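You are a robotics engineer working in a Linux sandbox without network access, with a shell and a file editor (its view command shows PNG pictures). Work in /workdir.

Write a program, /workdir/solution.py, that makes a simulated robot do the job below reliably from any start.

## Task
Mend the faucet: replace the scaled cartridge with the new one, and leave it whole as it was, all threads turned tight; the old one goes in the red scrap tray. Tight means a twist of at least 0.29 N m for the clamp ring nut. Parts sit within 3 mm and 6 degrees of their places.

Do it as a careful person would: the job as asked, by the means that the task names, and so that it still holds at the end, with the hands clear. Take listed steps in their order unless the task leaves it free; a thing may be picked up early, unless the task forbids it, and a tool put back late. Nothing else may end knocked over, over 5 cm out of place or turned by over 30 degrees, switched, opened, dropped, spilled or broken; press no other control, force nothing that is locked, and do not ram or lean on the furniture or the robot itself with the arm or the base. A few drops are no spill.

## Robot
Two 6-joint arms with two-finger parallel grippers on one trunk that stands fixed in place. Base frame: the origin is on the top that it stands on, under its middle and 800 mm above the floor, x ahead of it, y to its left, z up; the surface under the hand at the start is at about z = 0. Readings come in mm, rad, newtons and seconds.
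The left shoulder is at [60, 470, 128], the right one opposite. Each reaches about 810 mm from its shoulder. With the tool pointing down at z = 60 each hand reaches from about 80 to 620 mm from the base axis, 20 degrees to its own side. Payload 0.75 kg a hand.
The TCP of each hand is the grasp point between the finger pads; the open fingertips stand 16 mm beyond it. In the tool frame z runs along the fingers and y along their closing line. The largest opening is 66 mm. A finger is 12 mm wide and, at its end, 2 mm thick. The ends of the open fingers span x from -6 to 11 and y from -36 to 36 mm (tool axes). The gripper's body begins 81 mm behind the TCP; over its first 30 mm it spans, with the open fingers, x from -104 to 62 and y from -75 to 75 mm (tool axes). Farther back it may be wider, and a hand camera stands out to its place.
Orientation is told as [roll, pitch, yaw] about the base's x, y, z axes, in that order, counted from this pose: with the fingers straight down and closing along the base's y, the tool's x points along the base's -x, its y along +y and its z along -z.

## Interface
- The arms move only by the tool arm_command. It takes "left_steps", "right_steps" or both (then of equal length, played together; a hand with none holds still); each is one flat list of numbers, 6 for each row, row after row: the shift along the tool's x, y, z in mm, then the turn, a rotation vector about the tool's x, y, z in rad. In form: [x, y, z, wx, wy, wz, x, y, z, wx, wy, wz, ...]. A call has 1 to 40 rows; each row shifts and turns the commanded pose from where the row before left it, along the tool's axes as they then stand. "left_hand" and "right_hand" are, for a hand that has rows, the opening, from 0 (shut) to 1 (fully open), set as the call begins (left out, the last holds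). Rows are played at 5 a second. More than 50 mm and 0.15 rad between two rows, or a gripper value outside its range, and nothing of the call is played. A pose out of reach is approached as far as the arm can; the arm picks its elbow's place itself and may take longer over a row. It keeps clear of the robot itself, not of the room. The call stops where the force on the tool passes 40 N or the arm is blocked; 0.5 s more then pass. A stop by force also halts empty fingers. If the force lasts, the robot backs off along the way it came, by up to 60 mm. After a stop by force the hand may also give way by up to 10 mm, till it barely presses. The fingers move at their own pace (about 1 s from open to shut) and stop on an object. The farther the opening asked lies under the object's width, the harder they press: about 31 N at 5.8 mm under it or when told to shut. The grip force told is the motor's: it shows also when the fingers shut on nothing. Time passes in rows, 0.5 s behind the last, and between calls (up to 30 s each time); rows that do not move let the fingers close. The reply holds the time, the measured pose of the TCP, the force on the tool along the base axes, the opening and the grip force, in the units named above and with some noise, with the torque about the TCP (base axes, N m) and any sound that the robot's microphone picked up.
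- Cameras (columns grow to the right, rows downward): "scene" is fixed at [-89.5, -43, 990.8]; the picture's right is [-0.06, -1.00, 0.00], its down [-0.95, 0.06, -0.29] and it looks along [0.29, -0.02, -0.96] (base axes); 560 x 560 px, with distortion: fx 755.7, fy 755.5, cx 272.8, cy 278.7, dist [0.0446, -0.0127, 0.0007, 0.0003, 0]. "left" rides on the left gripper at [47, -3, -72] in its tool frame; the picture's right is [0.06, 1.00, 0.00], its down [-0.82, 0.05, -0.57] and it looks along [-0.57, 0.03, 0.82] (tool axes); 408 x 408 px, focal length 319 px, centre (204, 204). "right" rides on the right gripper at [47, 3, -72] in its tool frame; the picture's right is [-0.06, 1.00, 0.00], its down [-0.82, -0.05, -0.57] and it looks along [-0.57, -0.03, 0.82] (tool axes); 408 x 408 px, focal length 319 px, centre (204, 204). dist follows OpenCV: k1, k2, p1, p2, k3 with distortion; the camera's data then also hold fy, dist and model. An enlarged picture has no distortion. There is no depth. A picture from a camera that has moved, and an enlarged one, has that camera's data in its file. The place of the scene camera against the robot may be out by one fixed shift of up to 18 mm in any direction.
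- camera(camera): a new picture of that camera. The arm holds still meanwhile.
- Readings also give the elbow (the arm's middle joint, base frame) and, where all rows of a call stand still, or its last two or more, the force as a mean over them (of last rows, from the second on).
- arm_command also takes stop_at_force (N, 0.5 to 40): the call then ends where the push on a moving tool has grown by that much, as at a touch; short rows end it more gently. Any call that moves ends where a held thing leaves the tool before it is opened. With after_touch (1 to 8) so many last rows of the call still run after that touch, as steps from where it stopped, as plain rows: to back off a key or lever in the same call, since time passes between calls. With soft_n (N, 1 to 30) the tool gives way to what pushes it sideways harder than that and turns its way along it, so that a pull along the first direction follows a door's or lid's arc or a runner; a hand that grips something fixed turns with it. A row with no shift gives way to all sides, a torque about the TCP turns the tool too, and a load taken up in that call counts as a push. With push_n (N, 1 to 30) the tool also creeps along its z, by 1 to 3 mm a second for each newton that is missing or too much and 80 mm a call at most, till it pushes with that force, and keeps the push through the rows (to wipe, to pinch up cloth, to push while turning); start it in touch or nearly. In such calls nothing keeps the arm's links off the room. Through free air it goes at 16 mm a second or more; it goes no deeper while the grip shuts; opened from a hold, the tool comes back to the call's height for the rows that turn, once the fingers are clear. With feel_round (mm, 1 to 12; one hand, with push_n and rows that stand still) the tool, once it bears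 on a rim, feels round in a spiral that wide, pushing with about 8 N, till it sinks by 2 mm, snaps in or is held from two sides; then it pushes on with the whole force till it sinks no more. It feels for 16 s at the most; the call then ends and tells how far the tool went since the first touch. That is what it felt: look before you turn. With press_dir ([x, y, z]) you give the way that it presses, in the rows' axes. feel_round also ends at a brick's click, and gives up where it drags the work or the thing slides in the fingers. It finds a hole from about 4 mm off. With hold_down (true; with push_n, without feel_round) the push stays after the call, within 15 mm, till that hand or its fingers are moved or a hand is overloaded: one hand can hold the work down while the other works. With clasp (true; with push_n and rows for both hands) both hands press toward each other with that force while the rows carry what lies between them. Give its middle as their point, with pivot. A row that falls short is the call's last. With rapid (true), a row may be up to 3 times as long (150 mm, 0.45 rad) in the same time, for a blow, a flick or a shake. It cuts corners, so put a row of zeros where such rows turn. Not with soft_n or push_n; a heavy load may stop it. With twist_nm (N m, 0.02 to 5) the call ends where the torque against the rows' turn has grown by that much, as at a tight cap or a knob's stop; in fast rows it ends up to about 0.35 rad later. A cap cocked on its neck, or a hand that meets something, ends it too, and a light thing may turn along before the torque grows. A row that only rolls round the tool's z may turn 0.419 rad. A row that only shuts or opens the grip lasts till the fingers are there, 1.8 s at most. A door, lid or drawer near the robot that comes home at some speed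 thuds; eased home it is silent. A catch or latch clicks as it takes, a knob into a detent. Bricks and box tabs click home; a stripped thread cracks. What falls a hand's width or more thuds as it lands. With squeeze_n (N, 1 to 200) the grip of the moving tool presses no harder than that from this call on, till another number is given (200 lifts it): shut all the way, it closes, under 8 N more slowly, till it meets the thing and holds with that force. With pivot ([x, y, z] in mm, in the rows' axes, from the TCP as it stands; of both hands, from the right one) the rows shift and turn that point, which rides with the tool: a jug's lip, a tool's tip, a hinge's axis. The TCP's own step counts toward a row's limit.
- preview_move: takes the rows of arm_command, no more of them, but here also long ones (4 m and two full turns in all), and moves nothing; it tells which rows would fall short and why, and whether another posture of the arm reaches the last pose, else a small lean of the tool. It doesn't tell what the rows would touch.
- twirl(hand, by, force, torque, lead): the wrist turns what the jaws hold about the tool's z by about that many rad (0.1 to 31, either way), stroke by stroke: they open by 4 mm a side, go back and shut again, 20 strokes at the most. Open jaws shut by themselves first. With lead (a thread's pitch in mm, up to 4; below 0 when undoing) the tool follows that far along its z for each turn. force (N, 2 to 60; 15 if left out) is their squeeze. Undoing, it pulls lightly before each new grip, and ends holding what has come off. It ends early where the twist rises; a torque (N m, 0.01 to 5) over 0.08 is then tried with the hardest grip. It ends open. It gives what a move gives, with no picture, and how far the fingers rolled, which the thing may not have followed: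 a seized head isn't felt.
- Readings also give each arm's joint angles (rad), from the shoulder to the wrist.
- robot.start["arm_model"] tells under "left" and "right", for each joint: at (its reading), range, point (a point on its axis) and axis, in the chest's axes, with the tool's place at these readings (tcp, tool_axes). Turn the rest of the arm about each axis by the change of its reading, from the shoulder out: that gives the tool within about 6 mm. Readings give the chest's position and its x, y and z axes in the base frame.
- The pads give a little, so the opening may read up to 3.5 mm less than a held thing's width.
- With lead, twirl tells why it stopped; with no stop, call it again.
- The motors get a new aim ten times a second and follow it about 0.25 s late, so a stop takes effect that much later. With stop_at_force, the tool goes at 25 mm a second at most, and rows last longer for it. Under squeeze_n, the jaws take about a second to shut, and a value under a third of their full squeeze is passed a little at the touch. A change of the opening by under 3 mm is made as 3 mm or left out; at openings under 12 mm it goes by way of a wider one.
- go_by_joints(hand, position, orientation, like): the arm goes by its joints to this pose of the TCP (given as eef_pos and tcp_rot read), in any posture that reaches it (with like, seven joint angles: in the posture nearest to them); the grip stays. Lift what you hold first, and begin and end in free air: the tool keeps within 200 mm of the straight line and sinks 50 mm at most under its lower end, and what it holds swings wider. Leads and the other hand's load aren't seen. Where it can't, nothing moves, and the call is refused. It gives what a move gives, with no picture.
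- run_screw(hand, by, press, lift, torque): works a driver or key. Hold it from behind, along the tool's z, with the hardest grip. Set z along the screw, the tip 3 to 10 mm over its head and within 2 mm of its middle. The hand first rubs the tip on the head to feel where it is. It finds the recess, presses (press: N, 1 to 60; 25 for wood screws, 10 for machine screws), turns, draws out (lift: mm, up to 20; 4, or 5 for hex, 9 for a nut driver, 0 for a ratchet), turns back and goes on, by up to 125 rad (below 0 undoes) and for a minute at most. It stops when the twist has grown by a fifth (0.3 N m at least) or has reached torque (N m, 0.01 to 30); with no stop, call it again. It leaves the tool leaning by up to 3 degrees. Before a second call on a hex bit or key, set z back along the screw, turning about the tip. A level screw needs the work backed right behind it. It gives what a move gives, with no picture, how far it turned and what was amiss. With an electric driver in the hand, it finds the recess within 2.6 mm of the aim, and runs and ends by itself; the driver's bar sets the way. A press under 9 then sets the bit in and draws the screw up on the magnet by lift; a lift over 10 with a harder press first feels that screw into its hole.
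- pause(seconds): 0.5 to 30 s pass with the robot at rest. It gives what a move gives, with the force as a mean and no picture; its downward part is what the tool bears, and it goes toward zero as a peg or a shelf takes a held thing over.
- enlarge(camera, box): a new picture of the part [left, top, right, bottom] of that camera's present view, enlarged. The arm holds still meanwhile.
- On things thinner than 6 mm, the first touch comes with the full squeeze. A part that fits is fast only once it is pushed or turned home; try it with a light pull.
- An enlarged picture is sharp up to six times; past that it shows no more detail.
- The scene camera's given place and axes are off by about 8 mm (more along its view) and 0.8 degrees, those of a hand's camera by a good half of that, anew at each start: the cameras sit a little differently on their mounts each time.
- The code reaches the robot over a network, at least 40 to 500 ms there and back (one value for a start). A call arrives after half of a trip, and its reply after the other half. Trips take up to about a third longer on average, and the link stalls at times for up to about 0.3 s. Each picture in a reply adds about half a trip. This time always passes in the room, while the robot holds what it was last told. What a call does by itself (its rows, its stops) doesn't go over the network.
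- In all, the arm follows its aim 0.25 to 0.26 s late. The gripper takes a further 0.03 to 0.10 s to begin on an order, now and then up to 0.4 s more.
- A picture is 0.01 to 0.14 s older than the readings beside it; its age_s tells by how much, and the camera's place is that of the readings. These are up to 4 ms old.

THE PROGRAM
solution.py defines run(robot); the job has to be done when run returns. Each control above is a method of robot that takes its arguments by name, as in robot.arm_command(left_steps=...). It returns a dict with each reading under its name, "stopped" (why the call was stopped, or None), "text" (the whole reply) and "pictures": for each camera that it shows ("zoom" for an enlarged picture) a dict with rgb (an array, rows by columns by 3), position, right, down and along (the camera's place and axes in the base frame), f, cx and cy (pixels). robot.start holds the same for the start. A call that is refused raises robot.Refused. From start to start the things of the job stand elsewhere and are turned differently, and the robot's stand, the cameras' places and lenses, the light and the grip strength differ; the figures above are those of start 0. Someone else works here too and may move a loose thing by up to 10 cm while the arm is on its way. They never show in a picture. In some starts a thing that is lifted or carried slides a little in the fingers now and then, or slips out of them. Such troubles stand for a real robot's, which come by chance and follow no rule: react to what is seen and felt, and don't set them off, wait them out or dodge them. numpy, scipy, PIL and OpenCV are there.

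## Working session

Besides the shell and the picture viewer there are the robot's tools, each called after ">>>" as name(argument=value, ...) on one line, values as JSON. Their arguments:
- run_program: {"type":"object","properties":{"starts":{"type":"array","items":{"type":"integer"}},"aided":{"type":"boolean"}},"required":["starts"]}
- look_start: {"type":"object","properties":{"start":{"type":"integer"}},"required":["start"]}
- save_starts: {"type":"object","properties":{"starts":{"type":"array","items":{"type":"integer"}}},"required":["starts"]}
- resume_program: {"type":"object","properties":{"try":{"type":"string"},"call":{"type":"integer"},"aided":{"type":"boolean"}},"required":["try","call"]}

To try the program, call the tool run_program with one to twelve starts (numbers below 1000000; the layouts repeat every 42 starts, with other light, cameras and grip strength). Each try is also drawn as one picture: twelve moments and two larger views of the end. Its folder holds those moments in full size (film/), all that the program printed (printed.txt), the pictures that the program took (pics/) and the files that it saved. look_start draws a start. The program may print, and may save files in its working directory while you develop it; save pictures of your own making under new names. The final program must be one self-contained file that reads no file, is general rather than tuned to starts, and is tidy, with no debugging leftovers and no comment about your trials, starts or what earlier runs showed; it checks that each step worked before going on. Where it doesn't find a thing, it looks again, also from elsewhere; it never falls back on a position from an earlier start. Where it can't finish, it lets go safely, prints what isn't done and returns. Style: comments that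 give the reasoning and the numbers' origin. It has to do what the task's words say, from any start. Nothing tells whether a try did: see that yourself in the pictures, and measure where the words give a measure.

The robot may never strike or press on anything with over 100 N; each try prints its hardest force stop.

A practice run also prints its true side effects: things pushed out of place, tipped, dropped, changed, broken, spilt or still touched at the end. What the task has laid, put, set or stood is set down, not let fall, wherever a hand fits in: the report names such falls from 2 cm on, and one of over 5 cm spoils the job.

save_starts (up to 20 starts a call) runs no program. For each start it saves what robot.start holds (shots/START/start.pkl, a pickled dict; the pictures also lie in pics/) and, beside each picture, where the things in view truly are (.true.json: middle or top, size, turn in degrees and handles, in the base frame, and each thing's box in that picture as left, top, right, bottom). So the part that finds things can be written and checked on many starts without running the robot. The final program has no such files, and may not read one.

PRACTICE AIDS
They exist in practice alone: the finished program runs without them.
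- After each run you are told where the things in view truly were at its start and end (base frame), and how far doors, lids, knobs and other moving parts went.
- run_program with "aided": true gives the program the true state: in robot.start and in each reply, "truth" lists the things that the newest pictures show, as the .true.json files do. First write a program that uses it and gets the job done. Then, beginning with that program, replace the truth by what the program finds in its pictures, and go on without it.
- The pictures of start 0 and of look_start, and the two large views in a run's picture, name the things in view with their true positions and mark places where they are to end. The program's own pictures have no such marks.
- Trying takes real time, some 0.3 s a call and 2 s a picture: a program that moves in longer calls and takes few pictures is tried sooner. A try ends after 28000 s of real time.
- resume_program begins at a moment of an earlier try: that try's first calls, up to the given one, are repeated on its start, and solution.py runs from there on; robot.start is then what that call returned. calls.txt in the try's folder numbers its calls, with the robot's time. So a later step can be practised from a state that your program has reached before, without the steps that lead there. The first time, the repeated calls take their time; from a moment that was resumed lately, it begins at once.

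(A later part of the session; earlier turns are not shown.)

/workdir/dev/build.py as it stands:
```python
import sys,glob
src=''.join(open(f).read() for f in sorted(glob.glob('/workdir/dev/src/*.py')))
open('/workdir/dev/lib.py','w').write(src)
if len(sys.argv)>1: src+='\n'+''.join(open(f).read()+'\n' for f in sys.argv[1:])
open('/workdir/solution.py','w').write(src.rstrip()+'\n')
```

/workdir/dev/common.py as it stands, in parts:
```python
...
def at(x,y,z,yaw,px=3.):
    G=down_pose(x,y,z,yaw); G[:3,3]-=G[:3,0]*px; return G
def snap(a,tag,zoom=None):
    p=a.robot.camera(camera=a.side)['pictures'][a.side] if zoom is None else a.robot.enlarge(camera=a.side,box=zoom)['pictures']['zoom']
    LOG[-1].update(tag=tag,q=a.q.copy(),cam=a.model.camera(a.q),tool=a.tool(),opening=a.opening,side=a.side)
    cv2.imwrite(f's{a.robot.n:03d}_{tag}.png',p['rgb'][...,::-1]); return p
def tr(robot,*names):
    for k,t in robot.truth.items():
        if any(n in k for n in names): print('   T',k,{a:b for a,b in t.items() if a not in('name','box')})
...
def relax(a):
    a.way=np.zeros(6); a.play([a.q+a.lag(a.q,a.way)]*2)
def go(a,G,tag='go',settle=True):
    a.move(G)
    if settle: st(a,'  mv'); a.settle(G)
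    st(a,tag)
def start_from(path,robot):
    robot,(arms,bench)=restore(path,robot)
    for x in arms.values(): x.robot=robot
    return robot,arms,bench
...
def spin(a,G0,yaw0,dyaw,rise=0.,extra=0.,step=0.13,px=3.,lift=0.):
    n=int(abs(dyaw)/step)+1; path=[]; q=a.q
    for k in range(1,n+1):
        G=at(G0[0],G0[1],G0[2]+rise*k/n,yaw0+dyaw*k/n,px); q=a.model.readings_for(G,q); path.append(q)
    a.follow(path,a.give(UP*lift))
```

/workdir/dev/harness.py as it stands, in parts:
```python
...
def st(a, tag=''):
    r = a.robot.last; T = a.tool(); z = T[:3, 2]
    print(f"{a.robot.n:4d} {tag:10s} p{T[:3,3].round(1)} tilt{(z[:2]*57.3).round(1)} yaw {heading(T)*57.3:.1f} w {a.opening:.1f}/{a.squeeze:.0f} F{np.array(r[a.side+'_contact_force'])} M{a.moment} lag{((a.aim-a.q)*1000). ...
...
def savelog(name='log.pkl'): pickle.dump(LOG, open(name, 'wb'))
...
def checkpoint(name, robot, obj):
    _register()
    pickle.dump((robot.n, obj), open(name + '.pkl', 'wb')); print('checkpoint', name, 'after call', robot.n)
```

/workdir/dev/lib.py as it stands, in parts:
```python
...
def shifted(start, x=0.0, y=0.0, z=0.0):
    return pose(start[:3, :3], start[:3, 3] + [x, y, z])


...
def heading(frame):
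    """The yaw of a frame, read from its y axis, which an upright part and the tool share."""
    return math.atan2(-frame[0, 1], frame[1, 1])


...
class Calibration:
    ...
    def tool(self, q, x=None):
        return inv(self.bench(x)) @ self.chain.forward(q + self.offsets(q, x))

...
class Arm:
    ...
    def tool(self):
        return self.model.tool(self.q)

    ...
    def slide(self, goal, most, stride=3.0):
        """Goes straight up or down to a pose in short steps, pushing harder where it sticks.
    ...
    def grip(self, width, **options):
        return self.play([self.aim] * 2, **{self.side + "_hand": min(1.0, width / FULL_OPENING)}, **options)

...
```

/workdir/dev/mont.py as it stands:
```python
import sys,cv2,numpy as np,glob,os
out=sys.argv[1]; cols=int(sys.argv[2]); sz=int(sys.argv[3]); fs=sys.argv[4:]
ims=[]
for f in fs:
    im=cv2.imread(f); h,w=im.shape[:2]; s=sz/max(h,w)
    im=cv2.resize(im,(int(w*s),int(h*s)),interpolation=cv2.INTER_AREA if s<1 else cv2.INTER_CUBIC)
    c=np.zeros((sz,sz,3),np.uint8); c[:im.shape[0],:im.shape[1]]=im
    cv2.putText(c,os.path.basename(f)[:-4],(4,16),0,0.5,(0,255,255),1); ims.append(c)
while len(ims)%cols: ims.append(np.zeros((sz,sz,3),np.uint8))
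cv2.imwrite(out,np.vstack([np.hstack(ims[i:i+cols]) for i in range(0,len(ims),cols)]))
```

```bash
cd /workdir; d=$(ls -d runs/* | tail -1); head -n -17 $d/printed.txt | cut -c1-170
```

```text
[ -0.22   0.02 107.02]
 138 0.93       p[ -1.3  -3.1 107.4] tilt[-0.   0.2] yaw -105.7 w 48.0/33 F[-2.3  7.5 -0.9] M[-0.07  0.21 -0.18] lag[  1 -11 -26   0   1   1]  
 139 1.63       p[  1.3  -2.9 107.7] tilt[0.1 0.1] yaw -65.6 w 48.0/32 F[-0.7  1.4 -6.5] M[-0.03 -0.04 -0.16] lag[ -4 -32 -28   1  -4   2]  
 140 2.33       p[  2.5  -1.7 107.9] tilt[-0.3  0.3] yaw -25.1 w 48.0/33 F[-0.6  3.  -6.1] M[-0.28  0.03 -0.15] lag[ -3 -36 -22   2 -11  -2]  
 141 3.03       p[  2.8   0.7 108. ] tilt[-0.1  0.1] yaw 14.6 w 48.0/32 F[ 2.8 -8.5 -0.4] M[ 0.2   0.23 -0.16] lag[ -3 -32 -10  -2  -6   3]  
 142 3.73       p[  1.6   2.4 108.3] tilt[-0.1  0.1] yaw 54.7 w 48.0/33 F[ 1.5 -9.7  0.2] M[ 0.36  0.38 -0.16] lag[ -4 -32 -10  -2  -6   3]  
   nut [200.0, 50.0, 99.0] 123.0 0 [88.0, 110.0]
checkpoint c7_0 after call 143
 148   mv       p[ -3.    3.1 107.6] tilt[-0.   0.4] yaw 133.8 w 60.0/0 F[ 0.5 -5.3 -1.6] M[-0.08 -0.11  0.05] lag[ -6 -24  -7   6   0 -11]  
 150 go         p[ -2.3   1.6 107.7] tilt[0.1 0. ] yaw 133.8 w 60.0/0 F[-0.1 -2.8  0. ] M[0.09 0.07 0.04] lag[ -2 -16  -9  -2  -2 -11]  
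 151 grip       p[ -1.9   1.6 107.7] tilt[0.3 0. ] yaw 133.8 w 48.5/33 F[-1.4  0.   0. ] M[ 0.02 -0.29  0.11] lag[ -2 -16 -10   1  -1 -12]  
 152 4.43       p[ -2.5   0.  108.2] tilt[-0.1  0. ] yaw 174.4 w 48.5/33 F[-2.6  9.4 -8.8] M[-0.17 -0.09 -0.16] lag[  2 -23 -26   4   3   0]  
 153 5.13       p[ -2.4  -1.  108.6] tilt[ 0.  -0.3] yaw -145.7 w 48.5/33 F[ -2.7   8.  -12.4] M[-0.25  0.04 -0.14] lag[  4 -25 -37  -2  12   2]  
 154 5.83       p[ -1.   -2.4 109.1] tilt[0.  0.3] yaw -105.7 w 48.5/32 F[-3.  11.5 -3.1] M[-0.26 -0.14 -0.11] lag[  2 -11 -27   2  -2   0]  
 155 6.53       p[  0.7  -2.1 109.5] tilt[-0.2  0.2] yaw -65.5 w 48.5/32 F[-1.9  6.3 -7.8] M[-0.06 -0.18 -0.15] lag[ -4 -31 -29   4  -8   2]  
 156 7.23       p[  1.9  -1.  109.6] tilt[-0.3  0.4] yaw -25.4 w 48.5/33 F[-1.1  2.3 -6.3] M[-0.07  0.09 -0.13] lag[ -4 -34 -25  -3 -11   1]  
 157 7.93       p[  2.2   0.5 109.8] tilt[-0.1  0.4] yaw 14.4 w 48.5/33 F[ 2.4 -9.   0. ] M[ 0.48  0.05 -0.18] lag[ -6 -35  -6   0 -11   4]  
 158 8.63       p[  1.2   1.8 110. ] tilt[-0.   0.2] yaw 55.0 w 48.5/33 F[  2.9 -10.1  -1.7] M[ 0.32  0.36 -0.19] lag[ -6 -34  -7   0  -8  -5]  
   nut [200.0, 50.0, 100.0] 44.0 0 [89.0, 111.0]
checkpoint c7_1 after call 159
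 164   mv       p[ -1.7   0.6 110. ] tilt[ 0.1 -0. ] yaw 134.0 w 59.5/0 F[ 2.1 -7.   0.4] M[0.09 0.11 0.13] lag[ -4 -28   1   1  -4 -13]  
 168 go         p[ -1.6   2.2 109.4] tilt[0.2 0.3] yaw 133.7 w 59.5/0 F[ 1.1 -3.8  1.1] M[ 0.14  0.   -0.03] lag[ -1 -18  -6   1  -4 -10]  
 169 grip       p[ -1.3   1.2 109. ] tilt[0.2 0.1] yaw 133.7 w 48.0/33 F[-0.1  2.1 -0.5] M[-0.25  0.02  0.01] lag[ -1 -19  -5  -1   1  -9]  
 170 9.33       p[ -2.1   0.2 109.6] tilt[ 0.1 -0.2] yaw 174.4 w 48.0/33 F[ -0.6   5.5 -11.3] M[ 0.12 -0.03 -0.12] lag[  2 -30 -31   6   2   0]  
 171 10.03      p[ -1.7  -1.1 109.8] tilt[-0.2  0.5] yaw -145.5 w 48.0/33 F[-2.7 10.2 -3.6] M[-0.38  0.05 -0.11] lag[  5 -15 -21   6  -7   0]  
 172 10.73      p[ -0.8  -1.6 110.2] tilt[-0.2  0.4] yaw -105.6 w 48.0/32 F[ -3.5  11.6 -11.5] M[-0.15  0.11 -0.08] lag[  4 -32 -28   5 -10   2]  
 173 11.43      p[  0.4  -1.7 110.4] tilt[-0.3  0.2] yaw -65.5 w 48.0/32 F[-1.2  7.2 -9.5] M[-0.28  0.21 -0.09] lag[  3 -31 -31   3  -7   1]  
 174 12.13      p[  1.2  -1.1 110.7] tilt[-0.2  0.4] yaw -25.6 w 48.0/32 F[-1.4  4.7 -6.8] M[-0.23  0.12 -0.13] lag[  0 -34 -26  -2 -11   3]  
 175 12.83      p[  1.6   0.1 110.8] tilt[-0.2  0.3] yaw 14.5 w 48.0/33 F[ 1.7 -8.2 -0.1] M[ 0.02  0.07 -0.17] lag[ -6 -37  -3  -3 -12   4]  
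 176 13.53      p[  1.    1.3 111.1] tilt[-0.2 -0.1] yaw 54.8 w 48.0/32 F[  5.2 -12.4   1.2] M[ 0.4   0.33 -0.16] lag[ -4 -34  -5  -5  -4   1]  
   nut [200.0, 50.0, 101.0] -35.0 0 [90.0, 112.0]
```

```bash
cd /workdir; cat > dev/e2.py <<'EOF'
def run(robot):
    robot,arms,bench=start_from('015_start2/c7',robot)
    a=arms['left']; nat=-math.pi/2
    try:
        total=18.43; yaw=heading(a.tool()); zg=a.tool()[2,3]
        for stroke in range(4):
            while a.q[5]<2.1:
                z=a.tool()[2,3]
                spin(a,(0,0,z+0.5),yaw,0.7,lift=2.0); yaw+=0.7; total+=0.7; st(a,f'{total:.2f}')
                if a.tool()[2,3]>zg+9: break
            snap(a,'stroke'); t=robot.truth['clamp ring nut']; print('   nut',t['centre'],t['yaw'],t['tilt'],t['foot_top_z'])
            if a.tool()[2,3]>zg+9: break
            relax(a); a.grip(60); z=107+total*1.5/6.28
            spin(a,(0,0,z),yaw,-4.9,step=0.3); yaw-=4.9; go(a,at(0,0,z,yaw)); a.grip(0); st(a,'grip'); zg=a.tool()[2,3]
        a.slide(at(0,0,zg+45,yaw),6)
        go(a,at(0,0,180,yaw),settle=False); go(a,at(0,0,180,nat),settle=False); snap(a,'held')
        go(a,at(110,140,180,nat),settle=False); go(a,at(110,140,36,nat),settle=False)
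        a.slide(at(110,140,20,nat),0); relax(a); a.grip(66); st(a,'open'); go(a,at(110,140,85,nat),settle=False); snap(a,'nutpark'); tr(robot,'nut')
        go(a,at(110,140,170,nat),settle=False)
        for x,y,z,yaw in [(0,60,140,nat),(0,0,160,0),(0,-40,160,-nat)]:
            go(a,at(x,y,z,yaw),settle=False); snap(a,'old')
        checkpoint('c8',robot,(arms,bench))
    finally: savelog()
EOF
python3 dev/build.py dev/harness.py dev/common.py dev/e2.py; python3 -c "import solution"
```

```text
(no output)
```

>>> resume_program(try="015_start2", call=209, aided=true)

```text
start 2: the program ran to its end; ended at 357 s after 33 calls; force stops 0; side effects: none; picture: runs/016_start2/film.png
truly, at the start (base frame, mm): new cartridge middle [238.0, 282.0, 46.0], turned 109.0 degrees; dome cover middle [200.0, 50.0, 102.0], turned -90.0 degrees; faucet handle middle [200.0, 16.0, 136.0], turned -90.0 degrees; scrap top [300.0, -180.0, 13.0], turned -90.0 degrees; faucet body middle [200.0, 22.0, 52.0], turned -90.0 degrees; red scrap tray middle [300.0, -180.0, 23.0], turned -90.0 degrees; blue work board middle [240.0, 40.0, 13.0], turned -90.0 degrees; faucet leaflet middle [483.0, 40.0, 133.0], turned -90.0 degrees; measuring jug middle [470.0, 370.0, 73.0], turned 140.0 degrees; glass cleaner spray trigger middle [463.0, 515.0, 225.0], turned to -0.0 degrees (shut 0.0, open 20.0); new toilet roll middle [510.0, -270.0, 57.0], turned 0.0 degrees; glass cleaner spray middle [500.0, 515.0, 135.0], turned 0.0 degrees; mug middle [300.0, 570.0, 48.0], turned 0.0 degrees
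truly, at the end (base frame, mm): new cartridge middle [239.0, 282.0, 46.0], turned 109.0 degrees; clamp ring nut middle [309.0, 191.0, 20.0], turned 23.0 degrees; dome cover middle [311.0, 111.0, 27.0], turned -90.0 degrees; faucet handle middle [310.0, -14.0, 23.0], turned -90.0 degrees; scaled cartridge middle [200.0, 48.0, 98.0], turned -89.0 degrees; scrap top [300.0, -180.0, 13.0], turned -90.0 degrees; faucet body middle [200.0, 21.0, 52.0], turned -90.0 degrees; blue work board middle [240.0, 40.0, 13.0], turned -90.0 degrees; red scrap tray middle [300.0, -180.0, 23.0], turned -90.0 degrees; faucet leaflet middle [483.0, 40.0, 133.0], turned -90.0 degrees; check stamp middle [400.0, -360.0, 35.0], turned -90.0 degrees; cleaning check card middle [230.0, -440.0, 0.0], turned -88.0 degrees; new toilet roll middle [510.0, -270.0, 57.0], turned 0.0 degrees; ink pad middle [414.0, -525.0, 7.0], turned 0.0 degrees
truly, parts that move: glass cleaner spray trigger turns from 0 (shut) to 20 (open) degrees: -0 at the start, -0 to -0 on the way, -0 at the end
33 F[ 1.4 -0.5 -5.9] M[-0.11  0.04 -0.07] lag[  2 -34 -12   0  -3  -9]  
 221 slide0     p[ -1.7  -3.  152.7] tilt[-0.1  0.1] yaw -145.7 w 48.0/33 F[ 1.3 -1.6 -5.3] M[-0.11  0.05 -0.04] lag[  2 -33 -15   0   0  -9]  
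 222 slide0     p[ -1.7  -2.6 155.6] tilt[-0.  0.] yaw -145.7 w 48.0/33 F[ 1.   1.1 -5.9] M[-0.15  0.04 -0.05] lag[  2 -30 -17   1   2  -9]  
 223 slide0     p[ -1.5  -3.1 158.8] tilt[-0.  0.] yaw -145.6 w 48.0/33 F[-0.1 -0.2 -5.4] M[-0.17  0.02  0.  ] lag[  2 -31 -14   1   0 -10]  
 224 slide0     p[ -1.5  -3.  159.9] tilt[-0.  0.] yaw -145.6 w 48.0/33 F[-0.9  0.3 -5.5] M[-0.15  0.03 -0.01] lag[  2 -31 -15   1   2 -10]  
 225 go         p[ -1.4  -3.3 180.8] tilt[-0.1  0.2] yaw -145.8 w 48.0/32 F[ 0.6 -1.9 -4.5] M[-0.06  0.04  0.1 ] lag[  4 -36  -6   0  -8 -12]  
 226 go         p[ -0.7  -6.5 185.8] tilt[ 0.1 -0.7] yaw -90.2 w 48.0/32 F[ 1.6 -6.8 -0.2] M[-0.03  0.02 -0.16] lag[ -1 -30   0  -1  -6   2]  
 228 go         p[109.5 137.3 181.6] tilt[-0. -0.] yaw -90.0 w 48.0/32 F[ 6.3 -7.   0.8] M[0.1  0.09 0.1 ] lag[ -3 -24   0   0  -9 -14]  
 229 go         p[108.  138.4  34.9] tilt[-0.3  0.2] yaw -90.1 w 48.0/33 F[ 0.6 -1.7  3.8] M[ 0.09  0.05 -0.02] lag[ -4   1  -7  -1  -5 -12]  
 230 slide0     p[108.3 138.3  33. ] tilt[-0.3  0.1] yaw -90.0 w 48.0/32 F[0.1 1.4 9.2] M[ 0.02  0.08 -0.15] lag[ -2   5  -6  -2 -12  -4]  
 231 slide0     p[108.3 138.2  32.9] tilt[-0.2  0.1] yaw -89.9 w 48.0/33 F[-3.8  3.6 11. ] M[ 0.04  0.03 -0.08] lag[ -2   9  -4  -1 -17  -6]  
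 233 open       p[107.8 139.1  33.2] tilt[-0.3  0.5] yaw -89.6 w 66.0/0 F[ 0.1  0.  -1.3] M[-0.09 -0.01 -0.03] lag[ -1 -13  -7   4  -8  -8]  
 234 go         p[110.5 136.6  87.5] tilt[ 0.3 -0.1] yaw -89.8 w 66.0/0 F[-0.6  0.8 -3.9] M[-0.11 -0.06  0.12] lag[ -1 -22 -17   3  -2 -20]  
   T clamp ring nut {'centre': [309.0, 191.0, 20.0], 'size': [49.0, 49.0, 22.0], 'yaw': 23.0, 'tilt': 0, 'foot_top_z': [9.0, 31.0]}
 236 go         p[109.1 138.8 171.5] tilt[0.1 0.2] yaw -89.7 w 66.0/0 F[-0.4  0.4 -4.1] M[-0.07 -0.11  0.13] lag[  0 -17 -23   3  -3 -22]  
 237 go         p[ -0.8  53.8 139.1] tilt[0.1 0.1] yaw -89.8 w 66.0/0 F[-2.5  7.7 -1.6] M[ 0.1   0.04 -0.11] lag[ -3  -9 -10   2  -7  -8]  
 239 go         p[  5.5  -0.5 159.3] tilt[-0.1  0.2] yaw 0.3 w 66.0/0 F[-2.3  9.6 -1.6] M[-0.04 -0.1  -0.12] lag[  6 -12  -8   0  -7  -2]  
 241 go         p[  3.3 -36.3 159.4] tilt[-0.1 -0.2] yaw 90.3 w 66.0/0 F[-2.1 10.4 -2.4] M[ 0.05  0.1  -0.07] lag[  9  -7 -18  -2   3   1]  
checkpoint c8 after call 242
```

```bash
cd /workdir; d=$(ls -d runs/* | tail -1); head -n -17 $d/printed.txt | cut -c1-170;  python3 dev/mont.py dev/m0.png 4 450 $d/s[0-9]*.png
```

```text
 210 19.13      p[ -2.1  -4.1 122.2] tilt[ 0.4 -1.1] yaw 174.0 w 48.0/33 F[ 0.7 -2.3 -2.8] M[ 0.12  0.03 -0.13] lag[  1 -28 -13   0  -5   1]  
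 211 19.83      p[ -0.7  -5.3 127.5] tilt[ 0.1 -0.4] yaw -145.8 w 48.0/32 F[-1.1  3.  -1. ] M[ 0.08 -0.06 -0.11] lag[ -2 -13  -7  -2  -6   2]  
   nut [203.0, 47.0, 114.0] -34.0 0 [103.0, 125.0]
 213 slide0     p[ -1.6  -2.5 130.7] tilt[-0.1  0.3] yaw -145.7 w 48.0/33 F[ 0.1 -1.4 -4.5] M[ 0.03 -0.06 -0.06] lag[  2 -32 -13   1  -5  -8]  
 214 slide0     p[ -1.7  -2.2 133.4] tilt[-0.1  0.3] yaw -145.7 w 48.0/33 F[ 0.  -0.3 -5.8] M[-0.07 -0.07 -0.03] lag[  2 -32 -16   1  -2  -8]  
 215 slide0     p[ -1.9  -2.2 135.7] tilt[-0.1  0.3] yaw -145.7 w 48.0/33 F[ 0.4 -1.  -4.9] M[-0.07 -0.09 -0.02] lag[  2 -32 -17   1  -1  -9]  
 216 slide0     p[ -2.   -1.6 138.8] tilt[-0.1  0.3] yaw -145.7 w 48.0/33 F[ 0.3 -0.3 -5.1] M[-0.09 -0.07 -0.03] lag[  2 -30 -18   1  -2  -9]  
 217 slide0     p[ -1.7  -2.1 141.8] tilt[-0.1  0.3] yaw -145.7 w 48.0/33 F[ 0.9  0.5 -5.2] M[-0.1  -0.06 -0.08] lag[  2 -32 -15   1  -3  -8]  
 218 slide0     p[ -1.5  -2.6 144.9] tilt[-0.1  0.1] yaw -145.7 w 48.0/33 F[ 1.1  0.2 -4.6] M[-0.07 -0.07 -0.06] lag[  3 -32 -15   0  -1  -9]  
 219 slide0     p[ -1.5  -2.9 147.4] tilt[-0.2  0.2] yaw -145.7 w 48.0/33 F[-0.1 -0.7 -5. ] M[-0.08 -0.06 -0.1 ] lag[  3 -34 -13   0  -2  -8]  
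 220 slide0     p[ -1.6  -2.9 150.1] tilt[-0.2  0.2] yaw -145.7 w 48.0/33 F[ 1.4 -0.5 -5.9] M[-0.11  0.04 -0.07] lag[  2 -34 -12   0  -3  -9]  
 221 slide0     p[ -1.7  -3.  152.7] tilt[-0.1  0.1] yaw -145.7 w 48.0/33 F[ 1.3 -1.6 -5.3] M[-0.11  0.05 -0.04] lag[  2 -33 -15   0   0  -9]  
```

View /workdir/dev/m0.png

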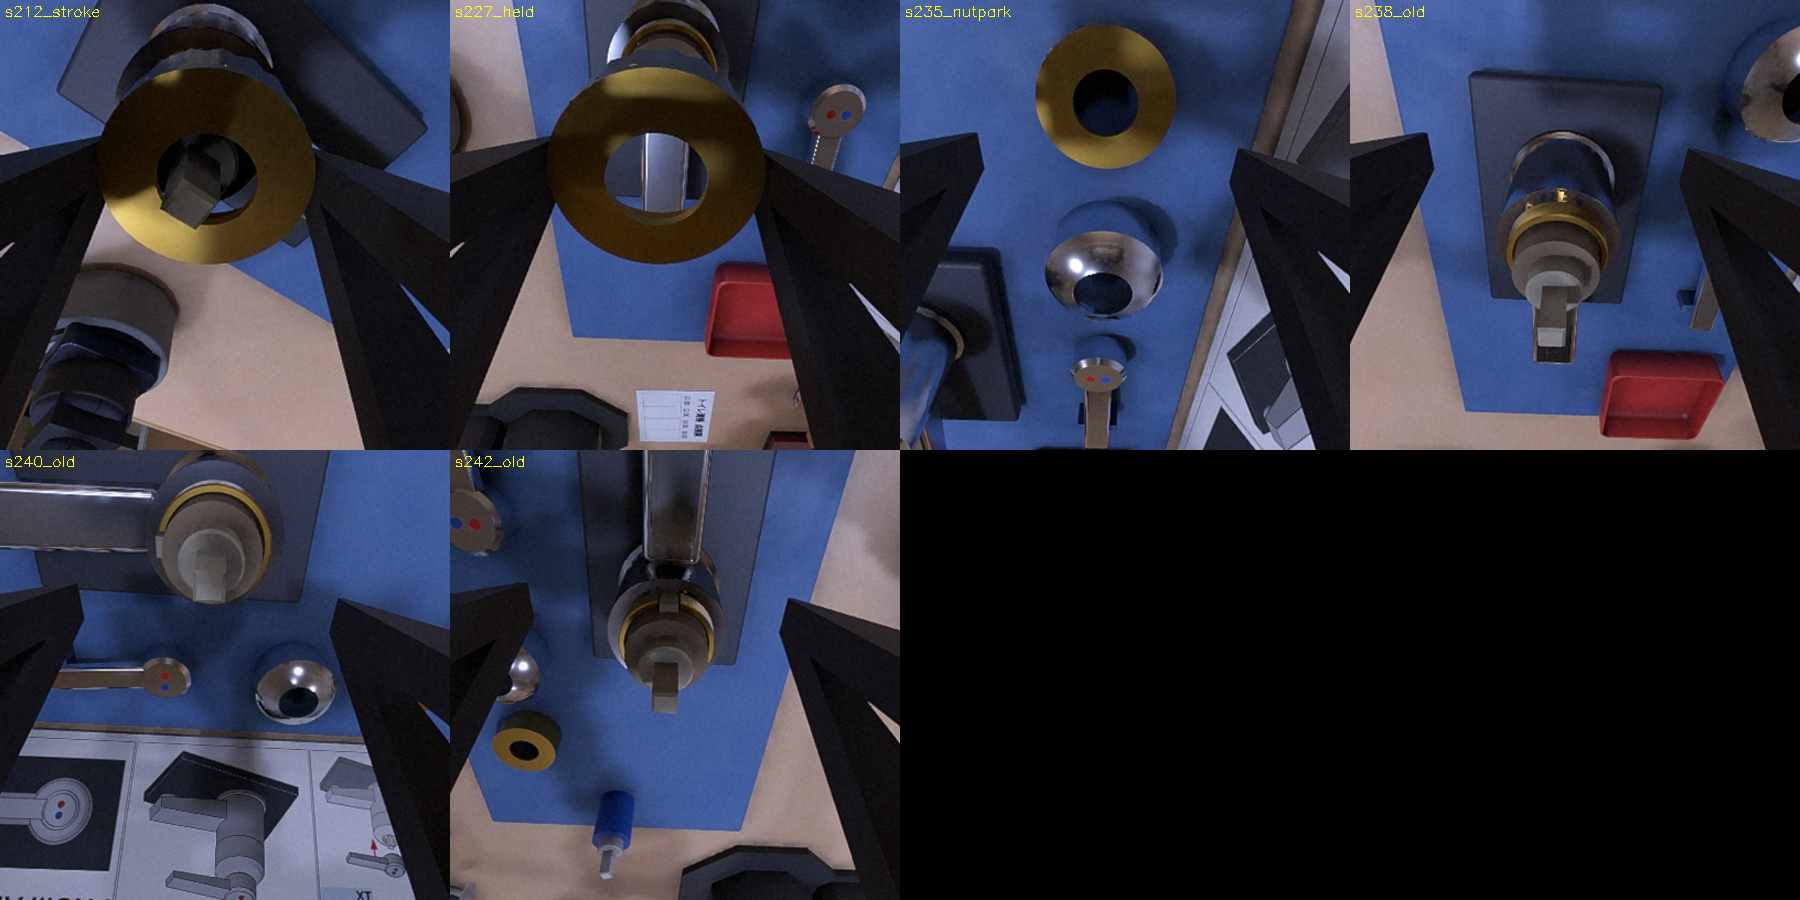

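```bash
cd /workdir; cat > dev/e2.py <<'EOF'
def run(robot):
    robot,arms,bench=start_from('016_start2/c8',robot)
    a=arms['left']; nat=-math.pi/2; a.learned[:]=0
    try:
        go(a,at(0,0,165,nat),settle=False); go(a,at(0,0,134,nat)); snap(a,'open'); a.grip(0); st(a,'grip'); snap(a,'grip')
        G=a.tool()
        print(a.slide(shifted(G,z=40),20,4)); go(a,at(0,0,195,nat),settle=False); snap(a,'held'); tr(robot,'scaled','body')
        go(a,at(-50,130,195,nat),settle=False); go(a,at(-50,130,90,nat),settle=False)
        a.slide(at(-50,130,70,nat),0); relax(a); a.grip(66); st(a,'open'); go(a,at(-50,130,130,nat),settle=False); snap(a,'oldpark'); tr(robot,'scaled')
        for x,y,z,yaw in [(0,50,130,nat),(0,0,130,0),(0,-20,130,-nat)]:
            go(a,at(x,y,z,yaw),settle=False); snap(a,'bore')
        snap(a,'borezoom',[124,30,284,190])
        t=robot.truth['new cartridge']; lug=math.radians(t['yaw']); c=np.array(t['centre'][:2])-[200,50]-1.5*np.array([math.cos(lug),math.sin(lug)])
        yaw=lug-math.pi
        go(a,at(*c,130,yaw)); snap(a,'new'); snap(a,'newzoom',[144,60,264,180])
        checkpoint('c9',robot,(arms,bench))
        go(a,at(*c,82,yaw)); snap(a,'open'); a.grip(0); st(a,'grip'); snap(a,'grip')
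        a.slide(shifted(a.tool(),z=8),0); go(a,at(*c,190,yaw),settle=False); tr(robot,'new c')
        go(a,at(0,0,190,-nat),settle=False); go(a,at(0,0,172,-nat)); snap(a,'over'); tr(robot,'new c')
        checkpoint('c10',robot,(arms,bench))
    finally: savelog()
EOF
python3 dev/build.py dev/harness.py dev/common.py dev/e2.py; python3 -c "import solution"
```

```text
(no output)
```

>>> resume_program(try="016_start2", call=242, aided=true)

```text
start 2: the program ran to its end; ended at 442 s after 64 calls; force stops 0; side effects: mt cartridge is still touched; picture: runs/017_start2/film.png
truly, at the start (base frame, mm): new cartridge middle [238.0, 282.0, 46.0], turned 109.0 degrees; dome cover middle [200.0, 50.0, 102.0], turned -90.0 degrees; faucet handle middle [200.0, 16.0, 136.0], turned -90.0 degrees; scrap top [300.0, -180.0, 13.0], turned -90.0 degrees; faucet body middle [200.0, 22.0, 52.0], turned -90.0 degrees; red scrap tray middle [300.0, -180.0, 23.0], turned -90.0 degrees; blue work board middle [240.0, 40.0, 13.0], turned -90.0 degrees; faucet leaflet middle [483.0, 40.0, 133.0], turned -90.0 degrees; measuring jug middle [470.0, 370.0, 73.0], turned 140.0 degrees; glass cleaner spray trigger middle [463.0, 515.0, 225.0], turned to -0.0 degrees (shut 0.0, open 20.0); new toilet roll middle [510.0, -270.0, 57.0], turned 0.0 degrees; glass cleaner spray middle [500.0, 515.0, 135.0], turned 0.0 degrees; mug middle [300.0, 570.0, 48.0], turned 0.0 degrees
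truly, at the end (base frame, mm): new cartridge middle [201.0, 47.0, 137.0], turned -90.0 degrees; clamp ring nut middle [309.0, 191.0, 20.0], turned 23.0 degrees; dome cover middle [311.0, 111.0, 27.0], turned -90.0 degrees; faucet handle middle [310.0, -14.0, 23.0], turned -90.0 degrees; scaled cartridge middle [149.0, 177.0, 46.0], turned -89.0 degrees; scrap top [300.0, -180.0, 13.0], turned -90.0 degrees; faucet body middle [200.0, 21.0, 52.0], turned -90.0 degrees; blue work board middle [240.0, 40.0, 13.0], turned -90.0 degrees; faucet leaflet middle [483.0, 40.0, 133.0], turned -90.0 degrees; red scrap tray middle [300.0, -180.0, 23.0], turned -90.0 degrees; check stamp middle [400.0, -360.0, 35.0], turned -90.0 degrees; cleaning check card middle [230.0, -440.0, 0.0], turned -88.0 degrees; new toilet roll middle [510.0, -270.0, 57.0], turned 0.0 degrees; ink pad middle [414.0, -525.0, 7.0], turned 0.0 degrees; measuring jug middle [470.0, 370.0, 73.0], turned 140.0 degrees
truly, parts that move: glass cleaner spray trigger turns from 0 (shut) to 20 (open) degrees: -0 at the start, -0 to -0 on the way, -0 at the end
8.0, 35.0, 74.0], 'yaw': -89.0, 'tilt': 0, 'foot_top_z': [9.0, 83.0]}
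 280 go         p[  1.1  46.  131.2] tilt[-0.1  0.1] yaw -89.8 w 65.8/0 F[-4.4  7.6 -2.1] M[-0.07 -0.05  0.13] lag[ -5 -10  -5   1  -7 -18]  
 282 go         p[  3.2   0.3 130. ] tilt[-0.2 -0. ] yaw 0.5 w 65.8/0 F[-2.1  6.7 -1.3] M[ 0.1   0.09 -0.13] lag[  7  -8 -13  -1  -2   0]  
 284 go         p[  0.8 -17.1 129.6] tilt[-0.1 -0.1] yaw 90.6 w 65.8/0 F[-2.2  7.9 -2.2] M[-0.15  0.02 -0.05] lag[  7 -10 -12   0  -1  -3]  
 287   mv       p[ 37.7 227.1 131.2] tilt[ 0.2 -0.1] yaw -70.7 w 65.8/0 F[ 3.7 -5.7  0.6] M[-0.11 -0.03  0.15] lag[-17 -12   1   4  -7 -32]  
 289 go         p[ 40.2 227.2 130.4] tilt[ 0.7 -0.1] yaw -71.2 w 65.8/0 F[-0.3  1.4 -0.2] M[ 0.04  0.12 -0.09] lag[ -8   0 -15  -1  -2 -13]  
checkpoint c9 after call 291
 292   mv       p[ 38.3 228.9  80.7] tilt[0.2 0.1] yaw -71.3 w 65.8/0 F[-0.2 -0.3  2.7] M[0.1  0.04 0.04] lag[-15   4  -5   7  -1 -23]  
 295 go         p[ 40.6 228.2  82. ] tilt[0.7 0.2] yaw -70.9 w 65.8/0 F[-1.6  2.9 -0.7] M[-0.15 -0.04 -0.03] lag[ -7  -3 -14   2  -3 -18]  
 297 grip       p[ 40.9 228.2  82.2] tilt[0.7 0.2] yaw -71.0 w 8.0/33 F[-2.3  3.6  0. ] M[-0.09 -0.08 -0.08] lag[ -6  -3 -13   2  -4 -15]  
 299 slide0     p[ 40.  228.6  85. ] tilt[0.7 0.1] yaw -70.8 w 8.0/33 F[ 0.2 -0.3 -4.2] M[ 0.01 -0.05  0.06] lag[ -6 -16 -15   0  -1 -18]  
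 300 slide0     p[ 39.1 229.5  87.4] tilt[0.6 0.2] yaw -70.8 w 8.0/33 F[ 0.7 -1.5 -5.7] M[-0.07 -0.12  0.01] lag[ -5 -13 -19  -1  -1 -17]  
 301 slide0     p[ 39.4 228.9  89.6] tilt[0.6 0.1] yaw -70.8 w 8.0/33 F[ 0.3 -0.7 -5.7] M[-0.06 -0.08  0.02] lag[ -5 -15 -18  -2   0 -18]  
 302 go         p[ 38.8 228.8 189.6] tilt[ 0.2 -0.1] yaw -70.8 w 8.0/33 F[-0.3 -0.2 -4.6] M[-0.1  -0.04  0.06] lag[-12 -10 -22   5   2 -27]  
   T new cartridge {'centre': [238.0, 284.0, 154.0], 'size': [38.0, 35.0, 74.0], 'yaw': 109.0, 'tilt': 0, 'foot_top_z': [117.0, 191.0]}
 303 go         p[  0.1   2.4 189. ] tilt[-0.1  0. ] yaw 90.5 w 8.0/33 F[-2.6 10.1 -4.4] M[-0.07  0.05 -0.12] lag[  5 -10 -14   2   0  -6]  
 304   mv       p[  1.2   2.7 172. ] tilt[ 0.3 -0.1] yaw 90.0 w 8.0/33 F[ 0.9 -0.9  3.3] M[0.06 0.1  0.13] lag[  5  -8   2   1  -2 -21]  
 305 go         p[  0.5   3.  171.2] tilt[0.  0.2] yaw 89.6 w 8.0/34 F[-2.   5.2 -3.2] M[0.   0.09 0.11] lag[  1 -17  -8  -2  -7 -13]  
   T new cartridge {'centre': [201.0, 47.0, 137.0], 'size': [38.0, 35.0, 74.0], 'yaw': -90.0, 'tilt': 0, 'foot_top_z': [99.0, 174.0]}
checkpoint c10 after call 306
```

```bash
cd /workdir; d=$(ls -d runs/* | tail -1); head -n -17 $d/printed.txt | cut -c1-170;  python3 dev/mont.py dev/m0.png 5 380 $d/s[0-9]*.png
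```

```text
 243 go         p[ -3.7  -5.8 163.4] tilt[-0.1  0.2] yaw -89.9 w 66.0/0 F[  3.  -11.6   1.3] M[ 0.11 -0.02  0.07] lag[ -5 -34   7  -1  -6 -18]  
 244   mv       p[ -1.1  -3.7 132.7] tilt[-0.1  0.4] yaw -89.8 w 66.0/0 F[ 0.2 -1.4  3.1] M[0.08 0.07 0.08] lag[ -8 -10   7   1  -9 -17]  
 247 go         p[ -0.3  -3.  133. ] tilt[0.2 0.6] yaw -89.7 w 66.0/0 F[-1.1  0.5 -1.1] M[-0.12  0.03  0.1 ] lag[ -4 -21  -4  -2  -5 -19]  
 249 grip       p[  0.3  -2.2 133. ] tilt[0.3 0.7] yaw -89.8 w 8.0/33 F[-0.2 -1.6 -0.2] M[ 0.03 -0.06  0.1 ] lag[ -3 -20  -6   1  -5 -17]  
 251 slide0     p[  0.1  -2.6 138. ] tilt[0.1 1. ] yaw -89.8 w 8.0/33 F[ 0.   2.3 -4.6] M[ 0.    0.   -0.04] lag[ -1 -32 -10  -2  -8  -6]  
 252 slide0     p[  0.4  -2.3 141.4] tilt[0.2 0.9] yaw -89.5 w 8.0/33 F[ 1.   0.4 -4.7] M[-0.07  0.02 -0.08] lag[ -1 -31 -17  -1   0 -11]  
 253 slide0     p[  0.3  -2.4 144.7] tilt[0.2 0.9] yaw -89.5 w 8.0/33 F[ 0.  -1.6 -4.3] M[-0.09  0.01  0.02] lag[ -1 -31 -17  -1   0 -12]  
 254 slide0     p[  0.4  -2.8 147.7] tilt[0.2 0.9] yaw -89.5 w 8.0/34 F[ 0.8  0.  -6.1] M[-0.1   0.03 -0.03] lag[ -1 -33 -16   0   0 -11]  
 255 slide0     p[  0.3  -2.6 149.9] tilt[0.2 0.9] yaw -89.5 w 8.0/34 F[-1.1  0.8 -4.8] M[-0.06  0.01  0.  ] lag[ -1 -32 -19   0   3 -11]  
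 256 slide0     p[  0.4  -2.6 152.2] tilt[0.2 1. ] yaw -89.5 w 8.0/33 F[ 0.   0.  -5.7] M[-0.05 -0.03 -0.03] lag[ -1 -34 -17   0   0 -12]  
 257 slide0     p[  0.5  -2.8 154.1] tilt[0.1 1. ] yaw -89.5 w 8.0/33 F[-1.3  0.3 -5.3] M[-0.07 -0.01  0.  ] lag[  0 -34 -16  -2   0 -11]  
 258 slide0     p[  0.6  -2.7 157.1] tilt[0.1 1.1] yaw -89.4 w 8.0/33 F[ 0.   0.9 -5.2] M[-0.09  0.01 -0.01] lag[  0 -34 -11  -1  -6 -12]  
 259 slide0     p[  0.6  -2.9 159.2] tilt[0.1 1. ] yaw -89.5 w 8.0/33 F[ 0.5 -0.7 -5. ] M[-0.09  0.02 -0.05] lag[  0 -34 -15  -1  -1 -10]  
 260 slide0     p[  0.4  -2.8 161.4] tilt[0.1 1. ] yaw -89.5 w 8.0/32 F[-0.7 -0.2 -4.6] M[-0.08  0.   -0.03] lag[ -1 -32 -15  -1  -1 -11]  
 261 slide0     p[  0.6  -2.9 163.2] tilt[0.1 1. ] yaw -89.5 w 8.0/33 F[-1.  -0.9 -5.2] M[-0.02 -0.02 -0.06] lag[  0 -33 -16  -1   0 -11]  
 262 slide0     p[  0.6  -3.1 164.7] tilt[0.2 0.9] yaw -89.5 w 8.0/33 F[ 0.   0.4 -5.4] M[-0.12  0.01 -0.03] lag[ -1 -31 -18  -1   4 -12]  
 263 slide0     p[  0.5  -3.3 166. ] tilt[0.2 0.9] yaw -89.5 w 8.0/32 F[ 0.2 -1.3 -5.3] M[-0.11 -0.03  0.  ] lag[ -1 -32 -17  -1   4 -12]  
 264 slide0     p[  0.6  -3.  167.5] tilt[0.2 0.9] yaw -89.4 w 8.0/33 F[-0.4 -0.8 -5.8] M[-0.11 -0.05 -0.02] lag[ -1 -30 -18  -1   4 -12]  
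 265 slide0     p[  0.6  -3.3 169.2] tilt[0.2 0.9] yaw -89.4 w 8.0/33 F[-0.1 -0.3 -4.6] M[-0.09 -0.04  0.  ] lag[ -1 -31 -16  -1   3 -13]  
 266 slide0     p[  0.9  -3.7 171. ] tilt[0.3 0.9] yaw -89.5 w 8.0/33 F[-0.2  0.  -4.3] M[-0.11  0.01 -0.03] lag[ -1 -31 -14   0   3 -11]  
 267 slide0     p[  0.9  -3.8 171.4] tilt[0.3 0.7] yaw -89.5 w 8.0/33 F[ 0.2 -2.6 -3.3] M[-0.05  0.05 -0.05] lag[ -1 -30 -14  -1   4 -11]  
 268 slide2     p[  1.3  -4.8 175.8] tilt[0.3 0.6] yaw -89.5 w 8.0/34 F[ 0.8 -0.5 -5.4] M[-0.11  0.    0.  ] lag[ -1 -37  -3   1  -9 -11]  
True
 269 go         p[  1.1  -4.7 195.3] tilt[-0.1  0.1] yaw -89.7 w 8.0/33 F[ 1.1 -2.7 -3.7] M[ 0.1  -0.04  0.08] lag[ -4 -38  -4   2  -6 -16]  
   T scaled cartridge {'centre': [201.0, 45.0, 161.0], 'size': [38.0, 35.0, 74.0], 'yaw': -89.0, 'tilt': 1, 'foot_top_z': [124.0, 199.0]}
   T faucet body {'centre': [200.0, 21.0, 52.0], 'size': [167.0, 100.0, 85.0], 'yaw': -90.0, 'tilt': 0, 'foot_top_z': [9.0, 94.0]}
 271 go         p[-51.7 126.5 196.7] tilt[-0.  -0.2] yaw -89.1 w 8.0/33 F[ 3.4 -7.2  1.5] M[ 0.1  -0.02 -0.15] lag[  0 -22   5   1  -7 -14]  
 272 go         p[-52.5 125.7  89.2] tilt[-0.4  0.3] yaw -89.9 w 8.0/33 F[ 0.7 -0.9  3.1] M[0.11 0.11 0.13] lag[ -2  -7  10  -2 -10 -19]  
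 273 slide0     p[-52.1 126.2  85.5] tilt[-0.2  0.4] yaw -89.7 w 8.0/33 F[ 1.7 -0.8  2.6] M[ 0.08  0.1  -0.08] lag[ -7  -8  11   0 -13 -13]  
 274 slide0     p[-52.3 126.8  81.6] tilt[-0.1  0.4] yaw -89.7 w 8.0/32 F[ 0.8 -1.   6.2] M[ 0.18  0.03 -0.07] lag[ -8  -6   8   1 -11 -14]  
 275 slide0     p[-52.2 126.1  81.4] tilt[-0.1  0.1] yaw -89.7 w 8.0/33 F[ 0.1 -0.4 15.1] M[ 0.39  0.06 -0.06] lag[ -7   2  13  -1 -18 -12]  
 277 open       p[-52.3 126.4  81.8] tilt[0.1 0.3] yaw -88.9 w 65.8/0 F[-0.2  3.  -1.1] M[-0.12  0.03 -0.05] lag[ -3  -9  -7   5  -4 -19]  
 278 go         p[-51.3 125.7 131.9] tilt[ 0.2 -0.4] yaw -89.8 w 65.8/0 F[-1.1  0.5 -5.2] M[-0.14  0.03  0.11] lag[-12 -20 -14   4   0 -24]  
   T scaled cartridge {'centre': [149.0, 177.0, 46.0], 'size': [38.0, 35.0, 74.0], 'yaw': -89.0, 'tilt': 0, 'foot_top_z': [9.0, 83.0]}
 280 go         p[  1.1  46.  131.2] tilt[-0.1  0.1] yaw -89.8 w 65.8/0 F[-4.4  7.6 -2.1] M[-0.07 -0.05  0.13] lag[ -5 -10  -5   1  -7 -18]  
 282 go         p[  3.2   0.3 130. ] tilt[-0.2 -0. ] yaw 0.5 w 65.8/0 F[-2.1  6.7 -1.3] M[ 0.1   0.09 -0.13] lag[  7  -8 -13  -1  -2   0]  
```

View /workdir/dev/m0.png

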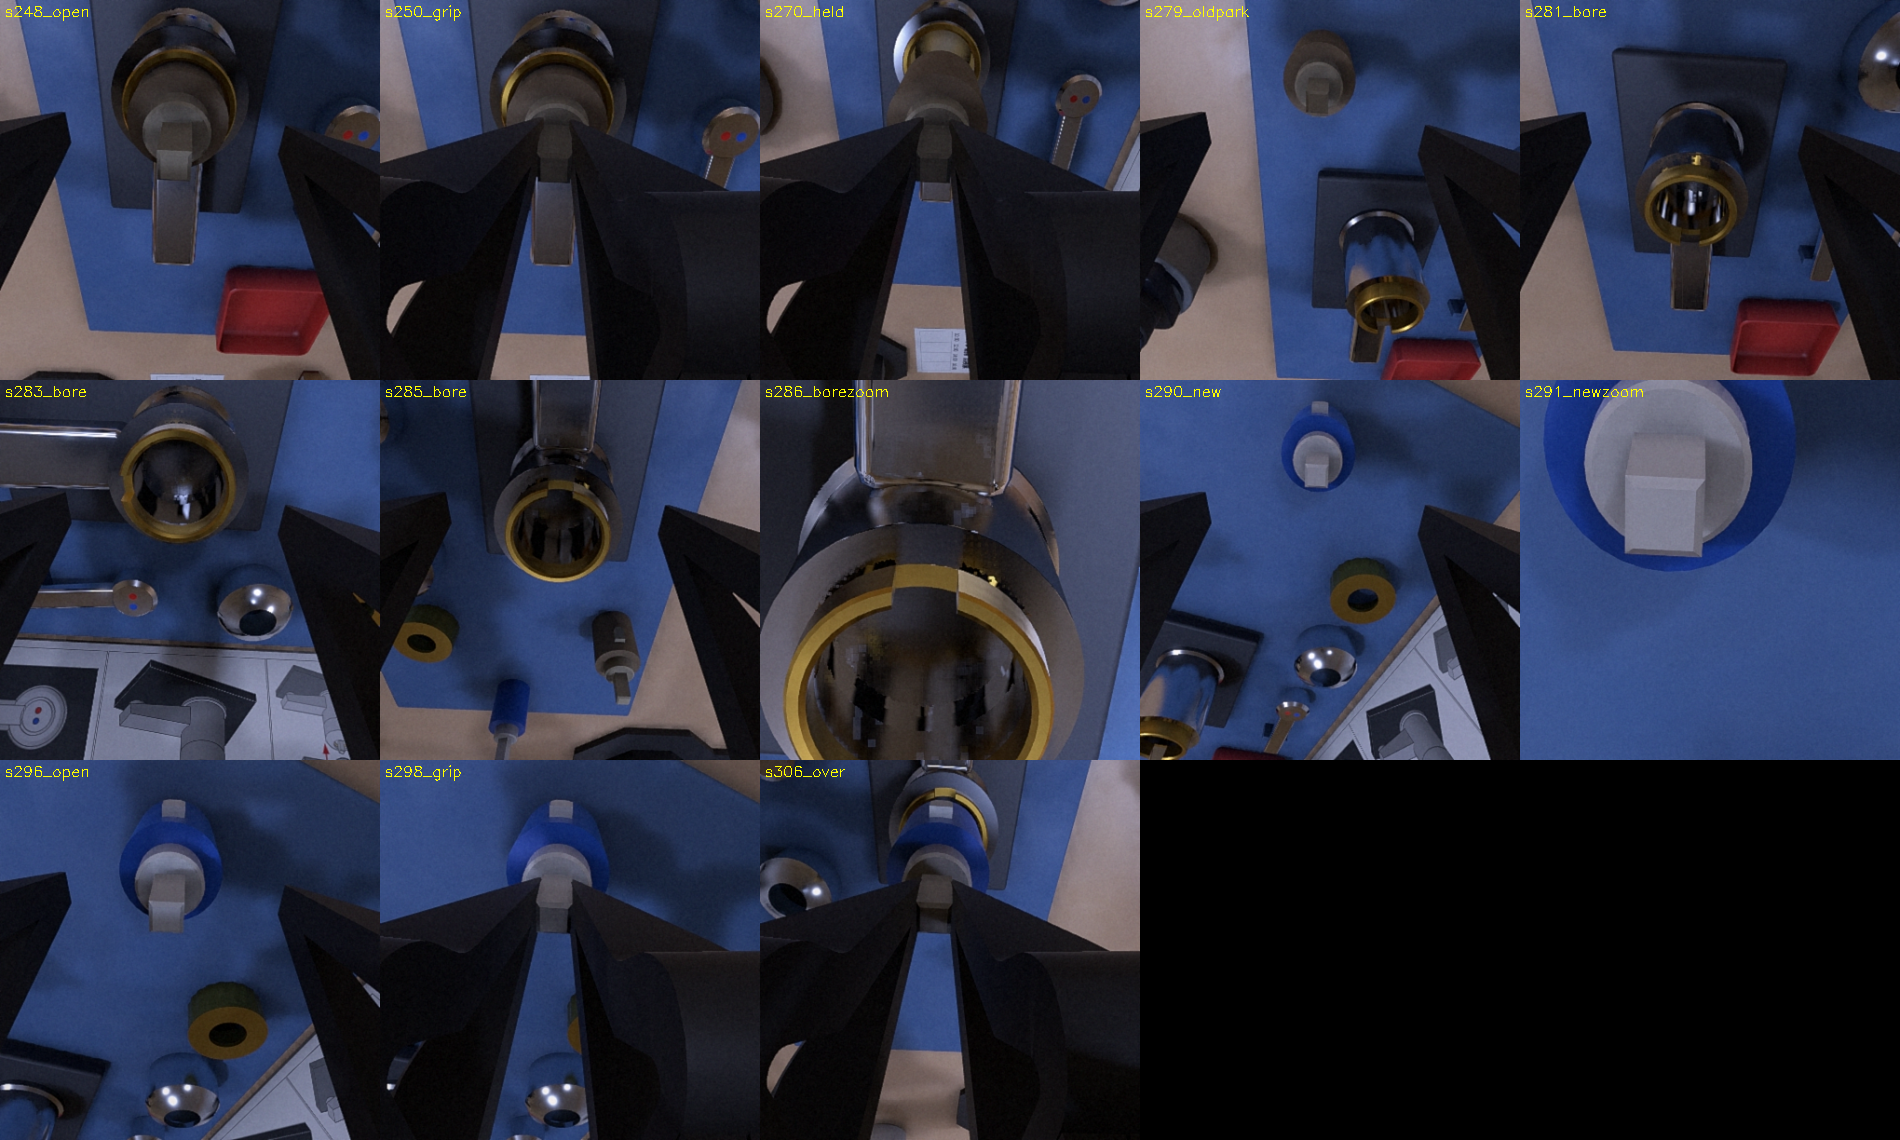

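```bash
cd /workdir; cat > dev/e3.py <<'EOF'
def run(robot):
    robot,arms,bench=start_from('010_start2/c0',robot)
    def rd(r): return np.r_[r['right_eef_pos'],np.array(r['right_tcp_rot'])*1000]
    p=rd(robot.arm_command(right_steps=[0.]*6))
    for name,row,n in [('x.04',[.04,0,0,0,0,0],8),('x-.004',[-.004,0,0,0,0,0],20),('rz.0004',[0,0,0,0,0,.0004],6),('rz-.00004',[0,0,0,0,0,-.00004],20),('rx.0004',[0,0,0,.0004,0,0],4)]:
        for k in range(n): r=robot.arm_command(right_steps=row*40)
        print(name,'expected',np.array(row)*40*n*[1,1,1,1000,1000,1000],'got',rd(r)-p); p=rd(r)
    for rep in range(3):
        r=robot.go_by_joints(hand='right',position=[250,-300,250],orientation=[0,0,.6])
        for k in range(8):
            r=robot.arm_command(right_steps=([20.,10,5,.03,0.02,.1]+[0]*6+[0,0,0,-.03,-0.02,-.1]+[-20.,-10,-5,0,0,0])*10)
            print(rd(r))
        print()
EOF
python3 dev/build.py dev/harness.py dev/common.py dev/e3.py; python3 -c "import solution"
```

```text
(no output)
```

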